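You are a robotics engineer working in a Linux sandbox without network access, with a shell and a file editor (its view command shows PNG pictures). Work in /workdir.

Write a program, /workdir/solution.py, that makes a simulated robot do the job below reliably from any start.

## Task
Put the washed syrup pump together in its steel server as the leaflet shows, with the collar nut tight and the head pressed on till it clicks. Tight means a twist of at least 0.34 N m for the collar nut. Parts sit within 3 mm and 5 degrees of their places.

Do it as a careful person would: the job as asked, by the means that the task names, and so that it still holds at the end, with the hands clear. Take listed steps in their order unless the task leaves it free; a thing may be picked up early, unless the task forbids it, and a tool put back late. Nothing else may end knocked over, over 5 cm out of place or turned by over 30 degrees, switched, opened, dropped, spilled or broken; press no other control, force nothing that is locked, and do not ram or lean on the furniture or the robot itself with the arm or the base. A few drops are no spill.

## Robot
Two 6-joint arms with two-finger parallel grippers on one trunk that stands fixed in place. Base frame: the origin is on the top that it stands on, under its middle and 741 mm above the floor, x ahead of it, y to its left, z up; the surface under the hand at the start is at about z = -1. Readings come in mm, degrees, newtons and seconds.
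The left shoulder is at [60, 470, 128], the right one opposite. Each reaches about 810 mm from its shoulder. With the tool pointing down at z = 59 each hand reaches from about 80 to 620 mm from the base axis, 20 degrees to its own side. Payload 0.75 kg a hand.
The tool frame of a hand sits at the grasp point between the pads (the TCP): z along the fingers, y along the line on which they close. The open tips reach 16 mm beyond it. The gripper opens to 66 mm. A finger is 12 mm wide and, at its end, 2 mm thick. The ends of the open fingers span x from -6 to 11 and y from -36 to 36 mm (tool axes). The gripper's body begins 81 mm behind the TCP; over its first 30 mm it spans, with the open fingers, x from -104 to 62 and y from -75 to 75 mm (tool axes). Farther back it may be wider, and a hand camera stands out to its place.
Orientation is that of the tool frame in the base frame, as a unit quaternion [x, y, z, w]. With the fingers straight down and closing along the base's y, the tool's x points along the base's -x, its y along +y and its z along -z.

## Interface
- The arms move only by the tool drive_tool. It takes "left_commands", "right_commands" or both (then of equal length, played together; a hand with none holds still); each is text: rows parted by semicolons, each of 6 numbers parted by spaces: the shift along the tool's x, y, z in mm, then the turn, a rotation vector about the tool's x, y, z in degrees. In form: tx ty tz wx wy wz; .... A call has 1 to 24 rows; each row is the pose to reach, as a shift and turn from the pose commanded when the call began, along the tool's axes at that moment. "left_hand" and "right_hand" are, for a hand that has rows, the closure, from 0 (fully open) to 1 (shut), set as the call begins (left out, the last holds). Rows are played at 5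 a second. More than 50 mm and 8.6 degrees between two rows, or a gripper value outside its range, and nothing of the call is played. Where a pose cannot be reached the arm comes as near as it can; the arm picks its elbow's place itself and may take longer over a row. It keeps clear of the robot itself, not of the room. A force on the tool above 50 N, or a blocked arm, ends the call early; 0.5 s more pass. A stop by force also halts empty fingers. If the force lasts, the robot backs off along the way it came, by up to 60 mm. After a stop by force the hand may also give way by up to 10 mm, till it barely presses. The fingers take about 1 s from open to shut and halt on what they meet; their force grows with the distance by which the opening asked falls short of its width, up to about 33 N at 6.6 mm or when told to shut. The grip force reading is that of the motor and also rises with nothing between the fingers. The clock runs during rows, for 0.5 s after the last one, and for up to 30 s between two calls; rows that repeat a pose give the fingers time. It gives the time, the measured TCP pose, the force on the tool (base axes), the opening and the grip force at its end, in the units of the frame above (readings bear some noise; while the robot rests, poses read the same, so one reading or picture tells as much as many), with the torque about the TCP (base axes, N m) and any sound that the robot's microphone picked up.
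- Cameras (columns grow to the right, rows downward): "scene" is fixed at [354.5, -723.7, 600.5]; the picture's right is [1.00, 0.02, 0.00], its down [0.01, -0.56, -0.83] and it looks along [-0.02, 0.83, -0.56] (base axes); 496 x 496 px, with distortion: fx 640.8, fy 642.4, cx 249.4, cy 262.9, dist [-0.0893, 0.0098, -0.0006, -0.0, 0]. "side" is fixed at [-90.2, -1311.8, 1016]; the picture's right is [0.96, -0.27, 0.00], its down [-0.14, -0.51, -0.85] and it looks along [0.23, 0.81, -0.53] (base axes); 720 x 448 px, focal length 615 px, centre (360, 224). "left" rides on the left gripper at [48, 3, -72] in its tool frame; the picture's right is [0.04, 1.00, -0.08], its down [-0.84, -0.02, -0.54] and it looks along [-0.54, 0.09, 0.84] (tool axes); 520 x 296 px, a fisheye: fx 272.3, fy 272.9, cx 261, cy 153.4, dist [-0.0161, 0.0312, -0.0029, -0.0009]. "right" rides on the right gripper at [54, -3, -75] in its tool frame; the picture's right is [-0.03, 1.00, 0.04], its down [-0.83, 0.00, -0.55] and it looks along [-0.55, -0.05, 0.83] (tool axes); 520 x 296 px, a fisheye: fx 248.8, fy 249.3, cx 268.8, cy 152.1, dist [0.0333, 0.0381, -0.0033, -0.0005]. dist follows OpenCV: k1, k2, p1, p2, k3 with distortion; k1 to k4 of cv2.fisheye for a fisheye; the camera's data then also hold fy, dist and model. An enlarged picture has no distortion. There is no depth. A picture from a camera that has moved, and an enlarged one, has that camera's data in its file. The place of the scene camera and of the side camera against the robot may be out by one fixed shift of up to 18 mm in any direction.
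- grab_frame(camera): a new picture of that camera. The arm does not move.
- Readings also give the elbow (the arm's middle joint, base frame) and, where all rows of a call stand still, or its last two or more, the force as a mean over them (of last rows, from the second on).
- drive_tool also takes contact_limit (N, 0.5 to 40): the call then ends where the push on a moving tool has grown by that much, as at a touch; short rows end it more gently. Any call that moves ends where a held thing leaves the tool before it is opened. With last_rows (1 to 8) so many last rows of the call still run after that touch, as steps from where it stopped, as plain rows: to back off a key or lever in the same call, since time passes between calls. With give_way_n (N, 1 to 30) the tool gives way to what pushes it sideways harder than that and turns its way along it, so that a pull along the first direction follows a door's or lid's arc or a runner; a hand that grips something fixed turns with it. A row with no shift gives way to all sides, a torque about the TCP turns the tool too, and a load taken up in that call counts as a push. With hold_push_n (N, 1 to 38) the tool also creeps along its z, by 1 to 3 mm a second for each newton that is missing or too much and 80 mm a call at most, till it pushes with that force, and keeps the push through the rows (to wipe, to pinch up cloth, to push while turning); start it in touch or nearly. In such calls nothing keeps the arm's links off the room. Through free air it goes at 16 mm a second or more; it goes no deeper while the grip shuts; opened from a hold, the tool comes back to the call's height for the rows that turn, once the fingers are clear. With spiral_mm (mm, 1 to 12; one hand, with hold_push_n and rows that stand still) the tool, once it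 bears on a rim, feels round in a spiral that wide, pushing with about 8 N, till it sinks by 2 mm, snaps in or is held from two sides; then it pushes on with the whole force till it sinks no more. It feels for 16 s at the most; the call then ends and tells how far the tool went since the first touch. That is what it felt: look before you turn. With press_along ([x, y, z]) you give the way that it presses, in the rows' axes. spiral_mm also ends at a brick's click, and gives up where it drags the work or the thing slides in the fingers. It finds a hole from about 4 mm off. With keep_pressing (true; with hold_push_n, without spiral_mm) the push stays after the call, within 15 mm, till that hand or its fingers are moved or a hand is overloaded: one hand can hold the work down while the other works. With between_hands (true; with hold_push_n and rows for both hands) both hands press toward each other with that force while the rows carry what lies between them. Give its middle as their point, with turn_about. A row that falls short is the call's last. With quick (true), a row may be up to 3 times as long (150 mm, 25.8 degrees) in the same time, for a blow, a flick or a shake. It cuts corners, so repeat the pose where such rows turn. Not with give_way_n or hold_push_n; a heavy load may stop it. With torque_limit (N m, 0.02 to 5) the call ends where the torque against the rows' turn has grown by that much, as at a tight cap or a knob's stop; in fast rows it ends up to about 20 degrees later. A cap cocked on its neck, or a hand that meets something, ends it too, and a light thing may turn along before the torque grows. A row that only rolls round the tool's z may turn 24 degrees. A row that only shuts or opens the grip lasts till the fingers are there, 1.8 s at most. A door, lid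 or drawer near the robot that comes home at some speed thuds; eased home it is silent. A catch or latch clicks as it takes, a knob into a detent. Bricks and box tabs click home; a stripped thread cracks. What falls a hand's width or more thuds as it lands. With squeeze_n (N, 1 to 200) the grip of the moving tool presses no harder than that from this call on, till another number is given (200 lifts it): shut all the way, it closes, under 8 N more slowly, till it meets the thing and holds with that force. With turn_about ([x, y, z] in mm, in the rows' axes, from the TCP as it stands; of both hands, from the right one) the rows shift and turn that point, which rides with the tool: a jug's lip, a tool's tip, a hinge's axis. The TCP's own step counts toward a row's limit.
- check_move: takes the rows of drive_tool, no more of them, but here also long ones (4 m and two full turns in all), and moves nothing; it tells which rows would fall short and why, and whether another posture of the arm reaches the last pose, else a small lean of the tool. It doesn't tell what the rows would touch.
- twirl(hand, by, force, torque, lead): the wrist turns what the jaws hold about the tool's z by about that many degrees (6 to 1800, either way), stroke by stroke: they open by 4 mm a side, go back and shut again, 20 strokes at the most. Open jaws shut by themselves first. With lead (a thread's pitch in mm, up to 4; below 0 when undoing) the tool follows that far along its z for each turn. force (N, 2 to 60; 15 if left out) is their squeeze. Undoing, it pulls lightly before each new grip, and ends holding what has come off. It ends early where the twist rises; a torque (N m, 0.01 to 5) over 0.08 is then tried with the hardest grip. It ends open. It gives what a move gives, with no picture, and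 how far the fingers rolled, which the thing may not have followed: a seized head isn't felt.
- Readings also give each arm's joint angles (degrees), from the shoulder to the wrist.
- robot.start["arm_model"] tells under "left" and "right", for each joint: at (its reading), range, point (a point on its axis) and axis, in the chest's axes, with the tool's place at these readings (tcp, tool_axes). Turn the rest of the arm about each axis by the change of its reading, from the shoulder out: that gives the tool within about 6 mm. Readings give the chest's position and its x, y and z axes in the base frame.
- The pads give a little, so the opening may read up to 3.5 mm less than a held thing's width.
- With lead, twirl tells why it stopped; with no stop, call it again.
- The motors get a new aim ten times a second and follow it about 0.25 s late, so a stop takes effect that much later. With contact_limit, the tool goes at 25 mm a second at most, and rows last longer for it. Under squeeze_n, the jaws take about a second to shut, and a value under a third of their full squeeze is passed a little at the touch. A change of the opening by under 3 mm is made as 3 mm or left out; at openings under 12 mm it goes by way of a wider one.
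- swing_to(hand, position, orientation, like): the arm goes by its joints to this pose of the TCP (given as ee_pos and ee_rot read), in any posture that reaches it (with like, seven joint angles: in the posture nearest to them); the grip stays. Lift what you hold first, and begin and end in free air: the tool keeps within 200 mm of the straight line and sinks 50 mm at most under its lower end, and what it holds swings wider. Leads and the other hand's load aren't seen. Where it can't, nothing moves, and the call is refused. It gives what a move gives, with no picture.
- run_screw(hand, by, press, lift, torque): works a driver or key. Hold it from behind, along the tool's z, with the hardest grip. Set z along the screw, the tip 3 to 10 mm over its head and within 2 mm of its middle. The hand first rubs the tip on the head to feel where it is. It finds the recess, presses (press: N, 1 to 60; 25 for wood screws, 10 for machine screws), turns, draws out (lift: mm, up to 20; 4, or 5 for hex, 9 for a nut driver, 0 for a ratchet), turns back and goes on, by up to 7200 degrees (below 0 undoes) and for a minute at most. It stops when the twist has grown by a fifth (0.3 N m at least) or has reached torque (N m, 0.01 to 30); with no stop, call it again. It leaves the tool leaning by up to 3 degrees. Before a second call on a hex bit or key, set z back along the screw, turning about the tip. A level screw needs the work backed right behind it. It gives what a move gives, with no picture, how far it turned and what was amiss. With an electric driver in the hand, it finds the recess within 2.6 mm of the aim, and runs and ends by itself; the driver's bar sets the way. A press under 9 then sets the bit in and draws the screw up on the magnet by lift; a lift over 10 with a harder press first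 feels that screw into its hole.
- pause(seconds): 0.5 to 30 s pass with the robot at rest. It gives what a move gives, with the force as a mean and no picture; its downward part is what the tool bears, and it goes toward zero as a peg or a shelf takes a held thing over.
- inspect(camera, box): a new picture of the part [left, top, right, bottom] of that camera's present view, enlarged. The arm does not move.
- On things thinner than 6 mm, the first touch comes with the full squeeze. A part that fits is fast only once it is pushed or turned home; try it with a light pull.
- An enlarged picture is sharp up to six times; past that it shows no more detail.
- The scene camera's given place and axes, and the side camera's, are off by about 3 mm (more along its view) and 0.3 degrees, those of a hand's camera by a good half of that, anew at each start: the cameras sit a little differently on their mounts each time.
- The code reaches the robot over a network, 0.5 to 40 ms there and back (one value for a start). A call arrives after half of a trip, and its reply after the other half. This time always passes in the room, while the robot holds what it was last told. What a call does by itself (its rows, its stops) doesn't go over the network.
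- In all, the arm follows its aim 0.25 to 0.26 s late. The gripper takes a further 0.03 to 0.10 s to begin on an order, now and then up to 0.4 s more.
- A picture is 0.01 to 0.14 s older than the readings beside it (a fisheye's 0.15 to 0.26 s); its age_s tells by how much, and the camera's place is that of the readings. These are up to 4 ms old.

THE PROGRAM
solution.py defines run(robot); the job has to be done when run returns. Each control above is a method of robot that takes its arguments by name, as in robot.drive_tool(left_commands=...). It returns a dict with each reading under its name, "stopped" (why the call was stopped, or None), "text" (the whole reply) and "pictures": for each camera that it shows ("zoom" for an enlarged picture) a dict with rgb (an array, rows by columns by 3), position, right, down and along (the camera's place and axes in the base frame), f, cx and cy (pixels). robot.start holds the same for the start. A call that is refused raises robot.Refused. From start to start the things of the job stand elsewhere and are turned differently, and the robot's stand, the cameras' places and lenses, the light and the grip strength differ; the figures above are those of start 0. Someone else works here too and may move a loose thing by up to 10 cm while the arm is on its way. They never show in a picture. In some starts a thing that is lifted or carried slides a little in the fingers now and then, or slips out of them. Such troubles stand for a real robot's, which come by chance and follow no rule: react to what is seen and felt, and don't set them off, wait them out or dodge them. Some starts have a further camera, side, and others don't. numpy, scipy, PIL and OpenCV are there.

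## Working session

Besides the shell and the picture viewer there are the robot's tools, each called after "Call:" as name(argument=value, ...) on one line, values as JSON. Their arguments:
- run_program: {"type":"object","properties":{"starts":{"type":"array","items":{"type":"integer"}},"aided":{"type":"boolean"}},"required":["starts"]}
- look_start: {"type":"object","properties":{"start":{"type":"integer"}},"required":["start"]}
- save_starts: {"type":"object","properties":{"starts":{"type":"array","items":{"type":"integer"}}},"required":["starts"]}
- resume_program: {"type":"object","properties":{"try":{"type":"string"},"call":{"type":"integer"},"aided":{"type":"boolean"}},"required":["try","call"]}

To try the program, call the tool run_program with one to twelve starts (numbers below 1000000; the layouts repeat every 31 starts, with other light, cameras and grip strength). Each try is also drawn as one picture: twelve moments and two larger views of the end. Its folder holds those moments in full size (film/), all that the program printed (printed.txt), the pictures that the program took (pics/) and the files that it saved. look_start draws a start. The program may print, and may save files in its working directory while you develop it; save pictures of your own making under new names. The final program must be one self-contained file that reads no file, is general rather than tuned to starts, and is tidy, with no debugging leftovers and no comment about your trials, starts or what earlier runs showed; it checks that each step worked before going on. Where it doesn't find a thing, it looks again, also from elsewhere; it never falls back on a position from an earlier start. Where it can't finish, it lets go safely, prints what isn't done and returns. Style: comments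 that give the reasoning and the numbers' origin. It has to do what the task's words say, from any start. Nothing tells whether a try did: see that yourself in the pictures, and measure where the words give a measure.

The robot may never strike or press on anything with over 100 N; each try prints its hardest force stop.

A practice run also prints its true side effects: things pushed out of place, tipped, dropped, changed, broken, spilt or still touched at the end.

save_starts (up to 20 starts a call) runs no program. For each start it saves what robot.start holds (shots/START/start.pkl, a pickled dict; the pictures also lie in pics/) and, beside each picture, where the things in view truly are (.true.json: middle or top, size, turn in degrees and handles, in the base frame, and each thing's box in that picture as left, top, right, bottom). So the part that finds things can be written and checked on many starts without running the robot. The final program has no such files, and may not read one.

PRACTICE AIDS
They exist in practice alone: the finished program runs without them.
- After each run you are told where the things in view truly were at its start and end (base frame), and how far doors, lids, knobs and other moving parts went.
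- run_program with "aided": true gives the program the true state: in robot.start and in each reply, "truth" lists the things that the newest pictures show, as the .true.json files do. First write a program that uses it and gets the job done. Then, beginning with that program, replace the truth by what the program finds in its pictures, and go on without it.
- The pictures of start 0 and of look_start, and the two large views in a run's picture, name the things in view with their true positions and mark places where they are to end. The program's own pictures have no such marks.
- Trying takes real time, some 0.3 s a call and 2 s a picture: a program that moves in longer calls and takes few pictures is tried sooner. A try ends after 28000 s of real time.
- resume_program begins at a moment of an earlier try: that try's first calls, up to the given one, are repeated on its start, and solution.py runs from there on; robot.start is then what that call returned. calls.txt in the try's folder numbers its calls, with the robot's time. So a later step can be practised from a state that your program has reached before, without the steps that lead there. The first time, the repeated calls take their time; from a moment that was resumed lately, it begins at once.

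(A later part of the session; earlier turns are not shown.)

```bash
cd /workdir && sed -n 1080,1480p solution.py
```

```text
        for moving in list(itertools.product((False, True), repeat=6))[1:]:
            step = np.linalg.lstsq(rates * moving, error, rcond=None)[0] * moving
            scatter = moving * np.where(step * self.way < 0, self.SCATTER_BACK, self.SCATTER_ON)
            steps.append((norm(rates @ step - error) ** 2 + 0.5 * norm(rates * scatter) ** 2, step))
        step = min(steps, key=lambda pair: pair[0])[1]
        return self.q + step if abs(step).max() < 6 else self.scene.joints_at(self.hand, goal)   # rates hold nearby

    def miss(self, goal, point):
        at = frame(position=point)
        return step_between(goal @ at, self.pose @ at)

    def settle(self, goal, point, slack, tries=8):
        """Inch to the goal until the point is within the slack. Tells whether it got there."""
        if self.scene.joints_at(self.hand, goal)[2] < JOINT_LOW[2] - 2:
            raise NoWay(f"the {self.hand} hand does not reach")
        for _ in range(tries):
            if norm(self.miss(goal, point) / slack) < 1:
                return True
            self.follow([self.best_step(goal, point, slack)])
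        return norm(self.miss(goal, point) / slack) < 1


# ---------------------------------------------------------------------------------------------
# Planning: what is in the way, how to take a part, and how to get there
# ---------------------------------------------------------------------------------------------

def block_points(low, high, spacing=14):
    """Points on the faces of a box."""
    axes = [np.linspace(a, b, int((b - a) / spacing) + 2) for a, b in zip(low, high)]
    grid = np.array(list(itertools.product(*axes)))
    return grid[np.any((grid == low) | (grid == high), axis=1)]


BODY_POINTS = np.vstack([block_points(*block) for block in GRIPPER_BLOCKS])


def finger_points(opening):
    points = []
    for side in (1, -1):
        for low, high in itertools.pairwise(finger_corners(opening, side)):
            cuts = np.linspace(low, high, int((low[0, 2] - high[0, 2]) / 7) + 2)
            points += [*cuts, *(cuts + np.roll(cuts, 1, axis=1)) / 2]
    return np.vstack(points)


def lowest_tip(pose, opening):
    return apply(pose, finger_points(opening))[:, 2].min()


class Unsurveyed:
    """Until the table has been seen, low things may stand anywhere and leaflets along its far side."""

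    @staticmethod
    def distance(points):
        x, _, z = points.T
        return np.minimum(z - 110, np.maximum(440 - x, z - 285))


class Post:
    """An upright cylinder in the way."""

    def __init__(self, x, y, radius, top):
        self.middle, self.radius, self.top = np.array([x, y]), radius, top

    def distance(self, points):
        return np.maximum(norm(points[:, :2] - self.middle, axis=1) - self.radius, points[:, 2] - self.top)


class Grasp:
    """How a part is taken: across this width, with its axis at this height lying this far
    beyond the TCP, best at this lean of the tool, and with this squeeze. Lower down it may have a waist."""

    def __init__(self, width, height, depth, lean, force, waist=None):
        self.width, self.height, self.depth, self.lean, self.force = width, height, depth, lean, force
        self.waist = waist or width


GRASPS = {
    "server": Grasp(13.6, 84.0, 6.0, 10, 200),   # by a wall
    "lid": Grasp(43.4, 21.0, 9.0, 10, 200), "cylinder": Grasp(43.0, 95.5, 10.0, 15, 25, waist=35.3),
    "ball": Grasp(12.7, 6.35, 12.0, 0, 15), "spring": Grasp(24.0, 35.0, 8.0, 15, 20),
    "plunger": Grasp(17.8, 91.0, 6.0, 15, 200), "nut": Grasp(54.6, 13.0, 9.0, 0, 200),
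    "ring": Grasp(29.2, 7.0, 11.5, 5, 15), "head": Grasp(45.0, 21.5, 10.0, 10, 200),
}


class Seat:
    """Where a part goes. Its own height `lip` passes the top of the part `mouth`, lined up to
    within `slack`. It is let go with its foot at the height `release` on its parent, or where it
    meets the force, and comes to rest at the height `rest`."""

    def __init__(self, mouth, lip, parent, release, rest, force=10, slack=0.5):
        self.mouth, self.lip, self.parent = mouth, lip, parent
        self.release, self.rest, self.force, self.slack = release, rest, force, slack


SEATS = {
    "lid": Seat("server", 0, "server", 86.0, 90.7),
    "cylinder": Seat("lid", 0, "lid", -58.5, -62.2),
    "inlet ball": Seat("cylinder", 0, "cylinder", 101.0, 5.7, slack=1.5),
    "spring": Seat("cylinder", 0, "cylinder", 80.0, 12.0, slack=0.9),
    "plunger": Seat("cylinder", 0, "cylinder", 51.0, 54.4),
    "nut": Seat("plunger", 18, "lid", 27.0, 25.5),
    "ring": Seat("plunger", 0, "nut", 27.0, 22.4),
    "outlet ball": Seat("plunger", 0, "plunger", 104.0, 87.6, slack=0.9),
    "head": Seat("plunger", 0, "plunger", 83.0, 88.0, force=12),
}
STICKING = ("plunger", "head")
SQUARED = ("lid", "head")   # these have to lie square to the server


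def grasp_of(name):
    return GRASPS[name.split()[-1]]


def pinched(name, held):
    """The point of a held part's axis that lies between the pads."""
    return apply(inverse(held), (PAD_X, 0, grasp_of(name).depth)) * UP


class Planner:
    """Checks poses against the reach of the arms and against all that stands on the table."""

    LEANS = (0, 5, 10, 15, 20, 26, 32, 38)
    LOADS = (10.8, 11.3, 11.8)   # N m: what the shoulder surely lifts, and what it may if nothing else goes
    BACK_OFF = 45.0   # along the fingers: there the camera has the part in full view, and near

    def __init__(self, scene):
        self.scene = scene
        # The camera mast at the origin and the feet of the arms.
        self.fixtures = [Post(0, 0, 50, 1000), *(Post(*SHOULDER[hand][:2], 75, 100) for hand in HANDS)]
        self.clutter, self.most_load = Unsurveyed, self.LOADS[0]
        self.failed = []   # grips that went wrong: (hand, pose)

    def distance(self, points, but=(), brush=0):
        """From each point to the nearest thing, the table and things in the hands aside.

        The relief is only a hull round the things; it counts as thinner by brush.
        """
        gap = np.full(len(points), 60.0)
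        low, high = points.min(axis=0) - 60, points.max(axis=0) + 60
        for name, parent in self.scene.parent.items():
            if name not in but and parent not in HANDS:
                pose, shape = self.scene.pose(name), shape_of(name)
                if np.all(pose[:3, 3] > low - 105) and np.all(pose[:3, 3] < high + 105):
                    gap = np.minimum(gap, shape.distance(apply(inverse(pose), points) / self.scene.scale))
        for post in self.fixtures:
            gap = np.minimum(gap, post.distance(points))
        return np.minimum(gap, self.clutter.distance(points) + brush)

    def room(self, hand, pose, opening, touching=(), load=None, doubt=6):
        """The least gap around gripper, forearm and load; the named parts do not count.

        What is far from the fingertips is known less well and counts as nearer by the doubt.
        With a doubt below zero, the fingers may brush the relief.
        """
        elbow, wrist, _ = arm_points(hand, joints_for(hand, pose))
        near = finger_points(opening) if load is None else np.vstack([finger_points(opening), load])
        body = apply(pose, BODY_POINTS)
        return min(self.distance(apply(pose, near), touching, max(0, -doubt)).min(),
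                   self.distance(body, touching).min() - max(doubt, -2), body[:, 2].min() - self.scene.table - 6,
                   self.distance(np.linspace(wrist, elbow, 8)).min() - 32 - doubt)

    def strain(self, hand, poses, holding=None):
        """How awkward the poses are for the arm: 0 is easy, and beyond its range infinite."""
        q = np.array([self.scene.joints_at(hand, pose) for pose in poses])
        spare = np.minimum(q - JOINT_LOW, JOINT_HIGH - q).min()
        load = max(shoulder_load(joints, weight_of(holding)) for joints in q)
        if spare < 0 or load > self.most_load:
            return np.inf
        return max(0, 1 - spare / 15) ** 2 + (abs(q[:, 3]).max() / 70) ** 2 + max(0, load - 9.3) ** 2

    def tool_at(self, name, place, axes):
        """The tool's pose when it holds the part upright with its foot at the place. Its tips stay off the table."""
        grasp = grasp_of(name)
        pose = frame(axes, place + grasp.height * self.scene.scale * UP - axes @ (PAD_X, 0, grasp.depth))
        tips = np.vstack([finger_corners(self.opening_for(name), side)[0] for side in (1, -1)])
        return shifted(pose, max(0, self.scene.table + 1.5 - apply(pose, tips)[:, 2].min()) * UP)

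    def tool_on(self, name, axes, at=0):
        """The tool's pose for taking a part where it is, this far (in the part's axes) from the usual point."""
        up = grasp_of(name).height * UP
        return self.tool_at(name, self.scene.points(name, at + up) - self.scene.scale * up, axes)

    def hold_on(self, name, axes, at):
        """The part's pose in the tool's frame once it is taken so."""
        return inverse(self.tool_on(name, axes, at)) @ self.scene.pose(name)

    def opening_for(self, name):
        return min(FULL_OPENING, grasp_of(name).width + 18)

    def pick_cost(self, hand, name, pose, doubt=6):
        """How hard it is to come to this pose with open fingers, and to lift a part from there."""
        back = shifted(pose, -self.BACK_OFF * pose[:3, 2])
        poses = [pose, nudged(pose, step_between(pose, back) / 2), back, shifted(pose, 40 * UP)]
        if not in_range(self.scene.joints_at(hand, pose)):
            return np.inf
        room = np.inf
        for pose in poses:
            room = min(room, self.room(hand, pose, self.opening_for(name), (name,), doubt=doubt))
            if room < 2:
                return np.inf
        return self.strain(hand, poses, name) + 6 / (room - 1)

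    def entry_place(self, name, above=0.0):
        """Where a part's foot is when it is about to enter."""
        seat = SEATS[name]
        return self.scene.points(seat.mouth, shape_of(seat.mouth).height * UP) + (above - seat.lip) * UP

    def release_place(self, name):
        return self.scene.points(SEATS[name].parent, SEATS[name].release * UP)

    def head_place(self):
        """Where the head's foot is in the finished pump, with the plunger upright."""
        rise = sum(SEATS[name].rest for name in ("cylinder", "plunger", "head"))
        return self.scene.pose("lid")[:3, 3] + self.scene.scale * rise * UP

    def place_cost(self, hand, name, yaw, lean):
        places = self.entry_place(name, 14 + SEATS[name].lip), self.release_place(name)
        poses = [self.tool_at(name, place, pointing_down(yaw, lean)) for place in places]
        cost = self.strain(hand, poses, name) if -15 < lean < 46 else np.inf   # or a push would tip it in the grip
        if cost < np.inf:
            room = min(self.room(hand, pose, self.opening_for(name), PARTS) for pose in poses)
            cost += np.inf if room < 5 else 6 / (room - 1)
        return cost

    def yaws(self, hand, place, step=15):
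        return heading(place - SHOULDER[hand]) + np.arange(-120, 121, step)

    def approaches(self, hand, name, step, leans):
        """The tool axes and points that suit a part's shape, each with a cost for not being the best."""
        pose, grasp = self.scene.pose(name), grasp_of(name)
        if tilt_of(pose) < 60:
            for yaw, lean in itertools.product(self.yaws(hand, pose[:3, 3], step), leans):
                if name != "head" or abs(wrap(heading(pose[:, 0]) - yaw, 180)) < 32:   # the spout between the fingers
                    yield pointing_down(yaw, lean), 0 * UP, ((lean - grasp.lean) / 22) ** 2
            return
        # Toppled, it is the easier to stand up the nearer its top it is held, and the more the tool leans
        # that way. The tool may also roll round it, as long as the upper fingertip gets past its axis.
        most = np.degrees(np.arcsin(2 * (TOPPLED[name][1] - 8) / self.opening_for(name)))
        for flip, lean, roll, down in itertools.product((0, 180), range(-30, 41, 10), np.linspace(-most, most, 5),
                                                        np.arange(0, grasp.height - 15, 24)):
            axes = turn(roll * pose[:3, 2]) @ pointing_down(heading(pose[:, 2]) + flip, lean if flip else -lean)
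            yield axes, -down * UP, ((90 - lean) / 60) ** 2 + (roll / 25) ** 2 + down / 40

    def grips(self, name, tight=True):
        """All ways to take a part where it is: (cost, hand, axes, point), the best first.

        In a tight corner the search gets finer and gives up the safety margins step by step.
        """
        ways = []
        for step, leans, doubt in ((15, self.LEANS, 6), (4, range(-10, 45, 2), -2), (8, self.LEANS, -10)):
            for hand in HANDS:
                for axes, at, cost in self.approaches(hand, name, step, leans):
                    pose = self.tool_on(name, axes, at)
                    cost += (self.pick_cost(hand, name, pose, doubt)
                             + (wrap(yaw_of(pose) - heading(pose[:3, 3] - SHOULDER[hand])) / 150) ** 2
                             + sum(2 for who, was in self.failed if who == hand
                                   and norm((pose - was)[:3, 3]) < 15 and abs(wrap(yaw_of(pose) - yaw_of(was))) < 20))
                    if cost < np.inf:
                        ways.append((cost, hand, axes, at))
            if ways or not tight:
                break
        return sorted(ways, key=lambda way: way[0])

    def grip_cost(self, name):
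        """How hard it is to take a part with all margins kept; 10 if that cannot be done."""
        ways = self.grips(name, tight=False) if name in self.scene.parent else []
        return min([10] + [way[0] for way in ways])

    def blocker(self, name):
        """Another loose part without which this one could be taken, or None."""
        before = self.scene.snapshot()
        for other in PARTS[1:]:
            if other != name and self.scene.parent.get(other) == "table":
                self.scene.forget(other)
                freed = self.grip_cost(name) < 10
                self.scene.revert(before)
                if freed:
                    return other
        return None

    def rehearse(self, names, shift):
        """How hard each of these parts will be to take at its turn, with the server shifted so."""
        scene, before, costs = self.scene, self.scene.snapshot(), {}
        scene.nominal["server"] = shifted(scene.nominal["server"], shift)
        for name, seat in SEATS.items():
            if name in names:
                costs[name] = self.grip_cost(name)
            scene.put(name, seat.parent, frame(position=seat.rest * UP), [0] * 6)
        scene.revert(before)
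        return costs

    def wall_grip(self, shift):
        """The best way to drag the empty server: cost, hand, tool axes and the middle of the wall to hold.

        The leading wall is best, since the server then trails straight behind it.
        """
        pose, ways = self.scene.pose("server"), []
        for hand, side, flip, lean in itertools.product(HANDS, range(0, 360, 90), (90, -90), self.LEANS):
            middle, axes = rot_z(side) @ (53.8, 0, 0), pointing_down(heading(pose[:, 0]) + side + flip, lean)
            place = self.scene.points("server", middle)
            cost = sum(self.pick_cost(hand, "server", self.tool_at("server", place + way, axes)) for way in (0, shift))
            cost += (lean / 25) ** 2 - 0.5 * unit(place - pose[:3, 3]) @ unit(shift)
            ways.append((cost, hand, axes, middle))
        return min(ways, key=lambda way: way[0])

    def server_shift(self):
        """How to shift the empty server if it shuts a part in, or None."""
        scene, place = self.scene, self.scene.pose("server")[:3, 3]
        near = [name for name in scene.parent if norm(scene.pose(name)[:3, 3] - place) < 260]
        now = self.rehearse(near, 0)
        shut_in = [name for name in now if now[name] == 10 and self.rehearse([name], 1000 * UP)[name] < 10]
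        if not shut_in:
            return None
        skin = np.vstack([scene.points("server", SHAPES["server"].skin) + z * UP for z in (5, 20)])
        least, shifts = min(12, self.distance(skin, ["server"]).min() - 1), [(sum(now.values()), None)]
        for shift in np.vstack([circle(radius, 0, 12) for radius in (30, 60, 90)]):
            if all(self.distance(skin + share * shift, ["server"]).min() > least for share in np.linspace(0.1, 1, 10)):
                # From 520 mm on, the nearer hand has to lean to reach the pump.
                far = max(0, min(norm((place + shift - SHOULDER[hand])[:2]) for hand in HANDS) - 520)
                cost = self.wall_grip(shift)[0] / 4 + (far / 50) ** 2 + norm(shift) / 150
                if cost < 10 and min(self.rehearse(shut_in, shift).values()) < 10:
                    shifts.append((cost + sum(self.rehearse(near, shift).values()), shift))
        return min(shifts, key=lambda pair: pair[0])[1]

    def place_yaw(self, hand, name, lean, twist):
        """The best yaw of the tool at the seat, with its cost. Twist is the part's yaw less the tool's."""
        server = self.scene.pose("server")
        outward = heading(server[:3, 3] - SHOULDER[hand])
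        if name in SQUARED:
            yaws = outward + wrap(heading(server[:, 0]) - twist - outward + np.arange(0, 360, 90))
        else:
            yaws = self.yaws(hand, server[:3, 3])
        return min((self.place_cost(hand, name, yaw, lean) + ((yaw - outward) / 100) ** 2, yaw) for yaw in yaws)

    def direct(self, name):
        """The best way for one hand to take a part and seat it, or None."""
        best, known = (np.inf, None), {}
        for cost, hand, *way in self.grips(name):
            if cost > best[0]:
                break
            hold = tuple(np.rint(lean_and_twist(self.hold_on(name, *way))) * (1, name in SQUARED))
            if (hand, hold) not in known:
                known[hand, hold] = self.place_yaw(hand, name, *hold)[0]
            best = min(best, (cost + known[hand, hold], (hand, *way)), key=lambda pair: pair[0])
        return best[1]

    def free_spots(self, name):
        """Places on the table with room for a part, those handiest for both arms first. With each
        come the points round it where something stands."""
        grid, shape = table_grid((40, -520), (660, 520), 4, self.scene.table), shape_of(name)
        gaps = np.min([self.distance(grid.reshape(-1, 3) + height * UP, (name,)) for height in (5, 20)], axis=0)
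        free = gaps.reshape(grid.shape[:2]) > 3
        room = 4 * cv2.distanceTransform(np.uint8(free), cv2.DIST_L2, 5)
        spots, spare = grid[::4, ::4].reshape(-1, 3), room[::4, ::4].ravel() - shape.girth
        farthest = np.max([norm((spots - SHOULDER[hand])[:, :2], axis=1) for hand in HANDS], axis=0)
        cost = np.maximum(farthest, 520) / 40 + 40 / np.maximum(spare, 1) + np.maximum(200 - spots[:, 0], 0) / 60
        usable = (spare > 7) & (spots[:, 0] > 125)
        for spot in spots[usable][np.argsort(cost[usable])]:
            yield spot, grid[~free][norm(grid[~free] - spot, axis=1) < max(shape.radius, shape.height / 2) + 20]

    def stand_for(self, hand, name, held):
        """Where on the table to put a part that is held so, to be seated from there; or None.

        A toppled part that this grip cannot stand up is laid where a better grip can be had.
        """
        scene, lean = self.scene, lean_and_twist(held)[0]

        def rated(spot, around, yaw, lying):
            rest = toppled(name, scene.scale, np.sign(lean)) if lying else np.eye(4)
            stand = frame(rot_z(yaw), (*spot[:2], 0)) @ rest
            pose = shifted(holder(held, stand), scene.table * UP)
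            gap = shape_of(name).distance(apply(inverse(pose @ held), around + 10 * UP)).min(initial=20)
            if gap < 7:
                return np.inf, stand
            outward = heading(spot - SHOULDER[hand])
            askew = wrap(heading(-stand[:, 2]) - outward) / 50 if lying else (yaw - outward) / 150
            return self.pick_cost(hand, name, pose) + 10 / gap + askew ** 2, stand

        before, awkward = scene.snapshot(), []
        try:
            for lying in (False, True) if name in TOPPLED and abs(lean) > 45 else (False,):
                for spot, around in itertools.islice(self.free_spots(name), 70):
                    least, stand = min((rated(spot, around, yaw, lying) for yaw in self.yaws(hand, spot)),
                                       key=lambda pair: pair[0])
                    scene.put(name, "table", holder(held, stand) @ held, [0] * 6)
                    if least < np.inf and len(awkward) < 10 and (lying or self.direct(name)):
                        if (cost := self.grip_cost(name)) < 2.5:
                            return stand
                        if not lying:
                            awkward.append((least + cost, stand))
                if awkward:
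                    return min(awkward, key=lambda pair: pair[0])[1]
        finally:
            scene.revert(before)
        return None

    def relay(self, name):
        """The best way to take a part that has to go by a free spot, or None."""
        tried = set()
```

```bash
cd /workdir && sed -n 1480,1880p solution.py
```

```text
        tried = set()
        for _, hand, *way in self.grips(name):
            held = self.hold_on(name, *way)
            kind = hand, round(lean_and_twist(held)[0])
            if kind not in tried and self.stand_for(hand, name, held) is not None:
                return hand, *way
            tried.add(kind)
        return None

    def way_for(self, name):
        """The hand, tool axes and point with which to take a part."""
        for load in self.LOADS:
            self.most_load = load
            if way := self.direct(name) or self.relay(name):
                return way
        raise GiveUp(f"no hand can bring the {name} to the server")

    def viewpoint(self, hand, point, overhead):
        """A pose from which the hand's camera sees a point, aslant or from straight above; or None."""
        poses = []
        distances, leans = ((120, 150), (-12, -20)) if overhead else ((170, 200), (0, 12))
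        for distance, lean, swing in itertools.product(distances, leans, range(-165, 166, 15)):
            axes = pointing_down(heading(point - SHOULDER[hand]) + swing, lean)
            eye = frame(axes) @ self.scene.mount[hand]
            pose = frame(axes, point + distance * (UP if overhead else -eye[:3, 2]) - eye[:3, 3])
            cost = self.strain(hand, [pose]) + abs(swing) / 150 + distance / 100
            if cost < np.inf and self.room(hand, pose, FULL_OPENING) > 12:
                poses.append((cost, pose))
        return min(poses, key=lambda pair: pair[0], default=(0, None))[1]

    def stroke(self, hand):
        """How the hand best swings round the nut: a cost, then the lean, the middle yaw and the swing either way.

        Some reach is kept in hand: the server slides as it is twisted, and a stretched arm presses unevenly.
        """
        place, strokes = self.scene.pose("nut")[:3, 3], [(np.inf, 0, 0, 0)]
        slide = 6 * unit(place - SHOULDER[hand])
        for lean in self.LEANS:
            def free(yaw):
                pose = self.tool_on("nut", pointing_down(yaw, lean))
                return (self.strain(hand, [pose, shifted(pose, slide)]) < 1.5
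                        and self.room(hand, pose, FULL_OPENING, PARTS) > 8)

            elbow = self.scene.joints_at(hand, self.tool_on("nut", pointing_down(heading(slide), lean)))[2]
            for is_free, yaws in itertools.groupby(self.yaws(hand, place), free):
                yaws = list(yaws)
                half = min(90, (yaws[-1] - yaws[0]) / 2)
                if is_free and len(yaws) > 2:
                    strokes.append((lean + 600 / half + 0.8 * max(0, 50 - elbow), lean, np.mean(yaws), half))
        return min(strokes)

    def load_points(self, hand):
        name = self.scene.held_by(hand)
        return None if name is None else apply(self.scene.relative(name), self.scene.scale * shape_of(name).skin)

    def within_reach(self, hand, pose):
        """The pose, drawn in or pushed out as far as the arm's reach demands, and tilted as its wrist does."""
        outward = unit((pose[:3, 3] - SHOULDER[hand]) * (1, 1, 0))
        postures = (self.scene.joints_at(hand, shifted(pose, shift * outward))
                    for shift in sorted(range(-240, 241, 10), key=abs))
        spare = (0, 0, 6)   # at its limit the elbow is only 4 mm from full stretch
        q = next((q for q in postures if in_range(q[:3] - spare)), self.scene.joints_at(hand, pose))
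        return self.scene.tool(hand, np.clip(q, JOINT_LOW, JOINT_HIGH))

    def carry_cost(self, hand, pose):
        room = self.room(hand, pose, self.scene.opening[hand], load=self.load_points(hand))
        return min(self.strain(hand, [pose], self.scene.held_by(hand)), 10) + 30 / max(room, 1)

    def route(self, hand, goal):
        """Poses up, round the shoulder and down to the goal, no higher than needed."""
        start, load = self.scene.tool(hand), self.load_points(hand)
        opening = self.scene.opening[hand]
        wanted = min(22, *(self.room(hand, pose, opening, load=load) - 2 for pose in (start, goal)))
        high_rooms = [self.room(hand, shifted(pose, 250 * UP), opening, load=load) - 2 for pose in (start, goal)]

        def spare_across(pose):
            """The arm trails its rows and cuts corners, so this leg needs more room, unless it ends by a tall thing."""
            needs = [room + 0.3 * norm((pose - end)[:2, 3]) for room, end in zip(high_rooms, (start, goal))]
            return self.room(hand, pose, opening, load=load) - min(22, *needs)

        best = (-np.inf, None)
        for height in np.arange(min(start[2, 3], goal[2, 3]), 430, 25):
            tops = [self.within_reach(hand, shifted(pose, max(0, height - pose[2, 3]) * UP)) for pose in (start, goal)]
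            across = [self.within_reach(hand, pose) for pose in arc(hand, *tops)]
            legs = [between(start, tops[0], 30, 7), across, between(tops[1], goal, 30, 7)]
            upright = min(self.room(hand, pose, opening, load=load) for pose in legs[0] + legs[2])
            lowest = min(apply(pose, finger_points(opening) if load is None else load)[:, 2].min() for pose in across)
            spare = min(upright - wanted, *map(spare_across, across), lowest - self.scene.table - 35)
            best = max(best, (spare, legs), key=lambda pair: pair[0])
            if spare >= 0:
                break
        if best[0] < -14:
            raise NoWay(f"no clear way for the {hand} hand")
        return best[1]


def arc(hand, start, end):
    """Poses between two others as the joints turn evenly, at most about 38 mm and 7 degrees apart."""
    def poses(count):
        return [forward(hand, q) for q in np.linspace(joints_for(hand, start), joints_for(hand, end), count + 1)]

    steps = np.array([step_between(*pair) for pair in itertools.pairwise(poses(6))])
    return poses(int(6 * max(norm(steps[:, :3], axis=1).max() / 38, norm(steps[:, 3:], axis=1).max() / 7)) + 1)[1:]


# ---------------------------------------------------------------------------------------------
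# Looking: finding the parts, and what else stands on the table
# ---------------------------------------------------------------------------------------------

# Each shape's colour, and points of it that show that colour however it is turned.
LOOKS = {
    "server": ("dark", circle(30, 97, 8)), "closed": ("plain", circle(45, 100, 12)),
    "lid": ("plain", circle(45, 10, 12)), "cylinder": ("plain", np.linspace(10 * UP, 95 * UP, 8)),
    "ball": ("busy", circle(3, 6.35, 6)), "spring": ("busy", np.vstack([circle(8, 12, 5), circle(8, 32, 5)])),
    "plunger": ("plain", np.linspace(5 * UP, 95 * UP, 8)), "nut": ("dark", circle(19, 22, 8)),
    "ring": ("red", circle(11, 12, 8)), "head": ("orange", circle(14, 28, 8)),
}
# Plain parts come first: they correct the camera's place, and their pixels need no other explanation.
PLAIN_PARTS = ("server", "head", "ring", "nut", "lid", "cylinder", "plunger")
FAINT_PARTS = ("spring", "inlet ball", "outlet ball")


class View:
    """A picture with its pixels sorted by colour.

    Colours count against the green table's own, which takes out the camera's cast. Where that tone
    is not known yet, it is taken from points that mostly show bare table.
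    """

    def __init__(self, scene, picture, bare, table_tone=None):
        self.scene, self.picture = scene, picture
        blurred = cv2.GaussianBlur(picture.rgb.astype(np.float32), (0, 0), 1.0)
        red, green, blue = np.log(blurred + 4).transpose(2, 0, 1)
        tones = np.dstack([red - green, blue - green, green])
        self.table_tone = self.commonest_green(tones, bare) if table_tone is None else table_tone
        redder, bluer, lighter = (tones - self.table_tone).transpose(2, 0, 1)
        # Grey and white things are about 0.12 redder than the table. Mirrors show by contrast alone.
        contrast = cv2.morphologyEx(green, cv2.MORPH_GRADIENT, np.ones((3, 3)))
        self.table = ((abs(redder) < 0.055) & (abs(bluer) < 0.08) & (lighter > -0.7) & (contrast < 0.09)
                      & (blurred.min(axis=2) < 240))
        plain = ~self.table & (abs(redder - 0.1) < 0.22) & (abs(bluer - 0.05) < 0.3)
        self.colours = {"plain": plain, "dark": plain & (lighter < -0.2), "grey": plain & (bluer < 0.25),
                        "busy": plain & (contrast > 0.06), "red": (redder > 0.35) & (bluer > -0.3),
                        "orange": (redder > 0.18) & (bluer < -0.1)}

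    def commonest_green(self, tones, points):
        pixels = self.pixels(points[~self.scene.hidden(self.picture, points)])
        tones = self.picture.lookup(tones, pixels[self.picture.holds(pixels)])
        if not len(tones):
            return np.full(3, np.inf)   # so nothing counts as table
        return np.median(tones[tones[:, 0] <= np.percentile(tones[:, 0], 60)], axis=0)

    def pixels(self, points):
        return self.picture.project(apply(inverse(self.scene.eye(self.picture)), points))

    def shows(self, mask, points):
        pixels = self.pixels(points)
        return self.picture.holds(pixels, 1) & self.picture.lookup(mask, pixels)

    def likely_spots(self, name, mask, body, around):
        """Free spots on the table at which these points of a part's body would show in the mask."""
        scene, shape = self.scene, shape_of(name)
        spots = table_grid((50, -640), (700, 640), np.clip(shape.radius / 8, 1.5, 4), scene.table).reshape(-1, 3)
        spots = spots[self.shows(mask, spots + body[0]) | self.shows(mask, spots + body[len(body) // 2])]
        spots = spots[self.shows(mask, spots[:, None] + body).mean(axis=1) > 0.6]
        for other, parent in scene.parent.items():
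            if parent == "table" and other != name:
                apart = norm(spots - scene.pose(other)[:3, 3], axis=1)
                spots = spots[apart > 0.9 * (shape.girth + shape_of(other).girth)]
        # A part printed on a leaflet has no table round it.
        spots = spots[self.shows(self.table, spots[:, None] + around).mean(axis=1) > 0.15]
        return spots[~scene.hidden(self.picture, spots + body.mean(axis=0), scene.stack(name))]

    def outline_scores(self, shape, spots, pose):
        """For a part in this pose at each of some nearby spots, how much of its outline lies on edges."""
        scale, eye, middle = self.scene.scale, self.scene.eye(self.picture), spots.mean(axis=0)
        points, tangents, _ = shape.edges(apply(inverse(pose), eye[:3, 3] - middle) / scale)
        every = slice(None, None, len(points) // 60 + 1)
        points, tangents = apply(pose, scale * points[every]), tangents[every] @ pose[:3, :3].T
        normals = self.picture.normals(apply(inverse(eye), middle + points), tangents @ eye[:3, :3])
        pixels = self.picture.project(apply(inverse(eye), spots[:, None] + points))
        return (self.picture.holds(pixels)
                * np.exp(-0.5 * (self.picture.edge_distance(pixels, normals) / 1.5) ** 2)).mean(axis=1)

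    def best_poses(self, shape, candidates):
        """The four likeliest (score, pose) from candidates: a pose, its spots and how well their colours suit."""
        found, best = [], []
        for pose, spots, merit in candidates:
            tiles = np.floor(spots[:, :2] / 60) @ (1, 100)   # within a tile the same edges show
            for tile in np.unique(tiles):
                near = spots[tiles == tile]
                scores = 0.4 * merit[tiles == tile] + 0.6 * self.outline_scores(shape, near, pose)
                found += [(scores[k], shifted(pose, near[k])) for k in np.argsort(-scores)[:40] if scores[k] > 0.55]
        for score, pose in sorted(found, key=lambda pair: -pair[0]):
            if len(best) < 4 and all(norm((pose - other)[:3, 3]) > 2 * shape.girth for _, other in best):
                best.append((score, pose))
        return best

    def merit(self, mask, spots, body, around):
        """For a part at each spot, how much of its body shows in the mask, and how much round it is table."""
        return (self.shows(mask, spots[:, None] + body).mean(axis=1)
                + self.shows(self.table, spots[:, None] + around).mean(axis=1)) / 2

    def standing(self, name):
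        """Where a part seems to stand."""
        kind = "closed" if len(self.scene.stack(name)) > 1 else name.split()[-1]
        shape, mask, body = SHAPES[kind], self.colours[LOOKS[kind][0]], self.scene.scale * LOOKS[kind][1]
        around = circle(shape.girth + 8, 0, 16)
        spots = self.likely_spots(name, mask, body, around)
        merit = self.merit(mask, spots, body, around)
        yaws = range(0, shape.period, 5) if shape.period and name in PLAIN_PARTS else [0]
        return self.best_poses(shape, [(frame(rot_z(yaw)), spots, merit) for yaw in yaws])

    def lying(self, name, clutter):
        """Where a part seems to lie on its side. The bulk of the other things is left out, since some look like it."""
        shape, mask, rest = SHAPES[name], self.colours[LOOKS[name][0]], toppled(name, self.scene.scale)
        beside = [(0, side * (shape.girth + 6), z) for side in (1, -1) for z in np.linspace(0, shape.height, 6)]
        middle = circle(shape.girth / 2, TOPPLED[name][1], 8)
        spots = self.likely_spots(name, mask, middle, circle(shape.height / 2 + 8, 0, 16))
        spots, candidates = spots[clutter.distance(spots) > -10], []
        for yaw in range(0, 360, 6):
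            pose = frame(rot_z(yaw)) @ rest
            merit = self.merit(mask, spots, apply(pose, LOOKS[name][1]), apply(pose, beside))
            candidates.append((pose, spots[merit > 0.68], merit[merit > 0.68]))
        return self.best_poses(shape, candidates)


def widened(cells, steps):
    """A mask grown by that many cells, or shrunk if they are below zero."""
    if steps < 0:
        return ~widened(~cells, -steps)
    return cv2.distanceTransform(np.uint8(~cells), cv2.DIST_L2, 5) <= steps


class Relief:
    """The height of all that stands on the table besides the pump's parts."""

    CELL, LOW, HIGH = 5.0, (0, -760), (860, 760)
    SMALL, TALL = 110, 295   # no other thing, and no leaflet, is higher
    SLANT = 17.0             # a leaflet's face leans back by this much

    def __init__(self, scene, views):
        self.grid = grid = table_grid(self.LOW, self.HIGH, self.CELL, scene.table)
        bare = np.any([view.shows(view.table, grid) for view in views], axis=0)
        covered, grey = np.zeros_like(bare), np.zeros(bare.shape)
        for view in views:
            explained = widened(scene.hidden(view.picture, grid.reshape(-1, 3)).reshape(bare.shape), 2.5)
            covered |= view.shows(~view.table, grid) & ~explained & ~bare
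            # Glare makes a coloured thing grey in a view or two, so the views vote.
            mask = view.colours["grey"]
            grey += ~explained * (1.0 * view.shows(mask, grid) - view.shows(~mask, grid))
        covered &= widened(widened(covered, -1), 1.5)   # specks are deep shadow
        # A thing is no higher than the lowest line of sight that passes over it to the table.
        levels = np.arange(self.CELL, self.SMALL + 1, self.CELL)
        columns = grid[covered][:, None] + levels[:, None] * UP
        clear = np.any([view.shows(view.table, columns) for view in views], axis=0)
        clear[:, -1] = True
        self.heights = np.zeros(bare.shape)
        self.heights[covered] = levels[clear.argmax(axis=1)]
        # Only a leaflet covers a grey or white patch 130 mm wide. Its corners lie 19 cells from that core.
        core = widened(widened(widened((grey > 0) & ~bare, 4), -4) & ~bare, -13) & (grid[..., 0] > 350)
        self.raise_leaflets(widened(core, 22) & widened(widened(~bare, -1.5), 2.5) & ~bare, bare)
        self.clear(scene)

    def raise_leaflets(self, cells, bare):
        """They stand upright all round, but slant back from a straight side of over 300 mm."""
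        points, border = self.grid[cells], self.grid[cells & np.roll(bare, 1, axis=0)]
        heights = np.full(len(points), float(self.TALL))
        for _ in range(4):   # two leaflets, and the table's far edge on either side
            sides = []
            for yaw in np.arange(-70, 70, 0.5):
                depths = border @ rot_z(yaw)[:, 0]
                on_line = abs(depths[:, None] - depths) < self.CELL
                sides += [(row.sum(), yaw, row) for row in on_line[np.argsort(on_line.sum(axis=1))[-1:]]]
            if not sides:
                break
            _, yaw, on_line = max(sides, key=lambda side: side[0])
            side, local = border[on_line] @ rot_z(yaw), points @ rot_z(yaw)
            border = border[~on_line]
            if len(np.unique(side[:, 1] // 10)) > 30:
                depths = local[:, 0] - side[:, 0].mean() + self.CELL
                behind = (depths > -self.CELL) & (abs(local[:, 1, None] - side[:, 1]).min(axis=1) < 30)
                heights[behind] = np.clip(depths[behind] / np.tan(np.radians(self.SLANT)), 10, heights[behind])
        self.heights[cells] = heights

    def clear(self, scene):
        """Leave out the parts that are known by now, and work out the distances."""
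        for name, parent in scene.parent.items():
            if parent == "table":
                local = apply(inverse(scene.pose(name)), self.grid.reshape(-1, 3)) / scene.scale
                gaps = np.min([shape_of(name).distance(local + z * UP) for z in (8, 20)], axis=0)
                self.heights[gaps.reshape(self.heights.shape) < 9] = 0
        solid = self.heights[..., None] > np.arange(0, self.TALL + 70, self.CELL)
        self.field = self.CELL * np.where(solid, 0.5 - distance_transform_edt(solid),
                                          distance_transform_edt(~solid) - 0.5).astype(np.float32)

    def distance(self, points):
        return map_coordinates(self.field, ((points - self.grid[0, 0]) / self.CELL).T, order=1, mode="nearest")


class Eyes:
    """Takes the pictures and feeds them to the filter."""

    def __init__(self, robot, scene):
        self.robot, self.scene, self.table_tones = robot, scene, {}
        self.doubtful = []   # sightings that call for a closer look: (share of the outline, place)
        self.lenses = {camera: Picture(camera, data) for camera, data in robot.start["pictures"].items()}
        for hand in HANDS:
            scene.see(self.lenses[hand], hand)   # the fingers tell how the camera sits on its bracket

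    def view(self, camera):
        data = self.robot.grab_frame(camera=camera)["pictures"][camera]
        middle = table_grid((100, -400), (450, 400), 8, self.scene.table).reshape(-1, 3)
        view = View(self.scene, Picture(camera, data, self.scene.q.get(camera)), middle, self.table_tones.get(camera))
        self.table_tones[camera] = view.table_tone
        return view

    def zoom(self, camera, points, margin=8):
        """An enlarged picture that holds these points, or None if the camera does not see them."""
        lens = self.lenses[camera]
        pixels = lens.project(apply(inverse(self.scene.eye(lens)), points))
        pixels = pixels[lens.holds(pixels, -25)]
        if not len(pixels):
            return None
        middle = (pixels.min(axis=0) + pixels.max(axis=0)) / 2
        half = max(np.ptp(pixels, axis=0).max() / 2 + margin, lens.size[0] / 12)   # sharp up to six times
        low, high = np.maximum(middle - half, 0), np.minimum(middle + half, lens.size)
        reply = self.robot.inspect(camera=camera, box=[int(v) for v in (*low, *high)])
        return Picture(camera, reply["pictures"]["zoom"])

    def skin(self, *names):
        return np.vstack([self.scene.points(name, shape_of(name).skin) for name in names])

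    def top_seen(self, hand, pose, name):
        """How many edge samples of a part's top the hand's camera would see from a pose."""
        scene, lens, now = self.scene, self.lenses[hand], self.scene.q[hand]
        scene.q[hand] = scene.joints_at(hand, pose)
        points = apply(scene.eye(lens), scene.samples(lens, name, scene.state)[1])
        scene.q[hand] = now
        return np.sum(points[:, 2] > self.skin(name)[:, 2].max() - 5)

    def doubt_grip(self, name, times=1.0):
        """A held part may slide between the pads and turn about their axis."""
        middle = pinched(name, self.scene.relative(name))
        self.scene.loosen(name, times * np.array([1.0, 0.1, 1.0, 0.7, 2.0, 1.0]), middle)

    def insist(self, picture, name):
        """Fit a part. If it is not quite where expected, allow for a knock or a slide."""
        scene, before = self.scene, self.scene.snapshot()
        fit = scene.see(picture, name)
        if fit.sure or fit.samples < 50:
            return fit
        first = scene.snapshot()
        scene.revert(before)
        if scene.parent[name] in HANDS:
            self.doubt_grip(name, 4)
        elif scene.parent[name] == "table":
            scene.loosen(name, [6, 6, 0, 0, 0, 10])
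        else:
            scene.loosen(name, [1, 1, 5, 2, 2, 5])
            scene.shaken(4)
        scene.doubt_arm(picture.camera, 3)
        second = scene.see(picture, name)
        if second.sure:
            return second
        scene.revert(first)
        return fit

    def see_all(self, picture, named=()):
        """Fit the named parts and the plain ones that show as well, those with most edges first."""
        scene = self.scene
        counts = {name: len(scene.samples(picture, name, scene.state)[1])
                  for name in scene.parent if name in PLAIN_PARTS or name in named}
        return {name: self.insist(picture, name) if name in named else scene.see(picture, name, surprise=3.5)
                for name in sorted(counts, key=lambda name: (name in FAINT_PARTS, -counts[name]))
                if counts[name] >= 40 or name in named}

    def look(self, camera, *names, points=None, margin=10):
        """Fit parts in an enlarged picture of them, or of these points."""
        picture = self.zoom(camera, self.skin(*names) if points is None else points, margin)
        return dict.fromkeys(names, Fit()) if picture is None else self.see_all(picture, names)

    def server_stays(self, fits):
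        """Whether these fits leave the server where the map has it. All the parts in it have a say."""
        fits = [fits[name] for name in self.scene.stack("server") if name in fits and name in PLAIN_PARTS]
        samples = sum(fit.samples for fit in fits)
        return samples < 60 or sum(fit.share * fit.samples for fit in fits) > 0.42 * samples

    def stands_in(self, view, enlarged, name):
        """Whether a part surely shows in an enlarged piece of a view. Of the server, the parts in it count too."""
        scene, place = self.scene, self.scene.pose(name)[:3, 3]
        fit = scene.see(enlarged, name)
        if fit:
            self.doubtful.append((fit.share, place))
        if name in PLAIN_PARTS:
            return fit.sure or any(scene.see(enlarged, part).sure
                                   for part in scene.stack(name)[1:] if part in PLAIN_PARTS)
        # A bolt's head looks like a ball, but has no table close round it. The enlarged picture has its own cast.
        near = table_grid(place[:2] - 60, place[:2] + 60, 3, scene.table).reshape(-1, 3)
        close = View(scene, enlarged, near[view.shows(view.table, near)])
        around = scene.points(name, circle(shape_of(name).girth + 4, 6))
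```

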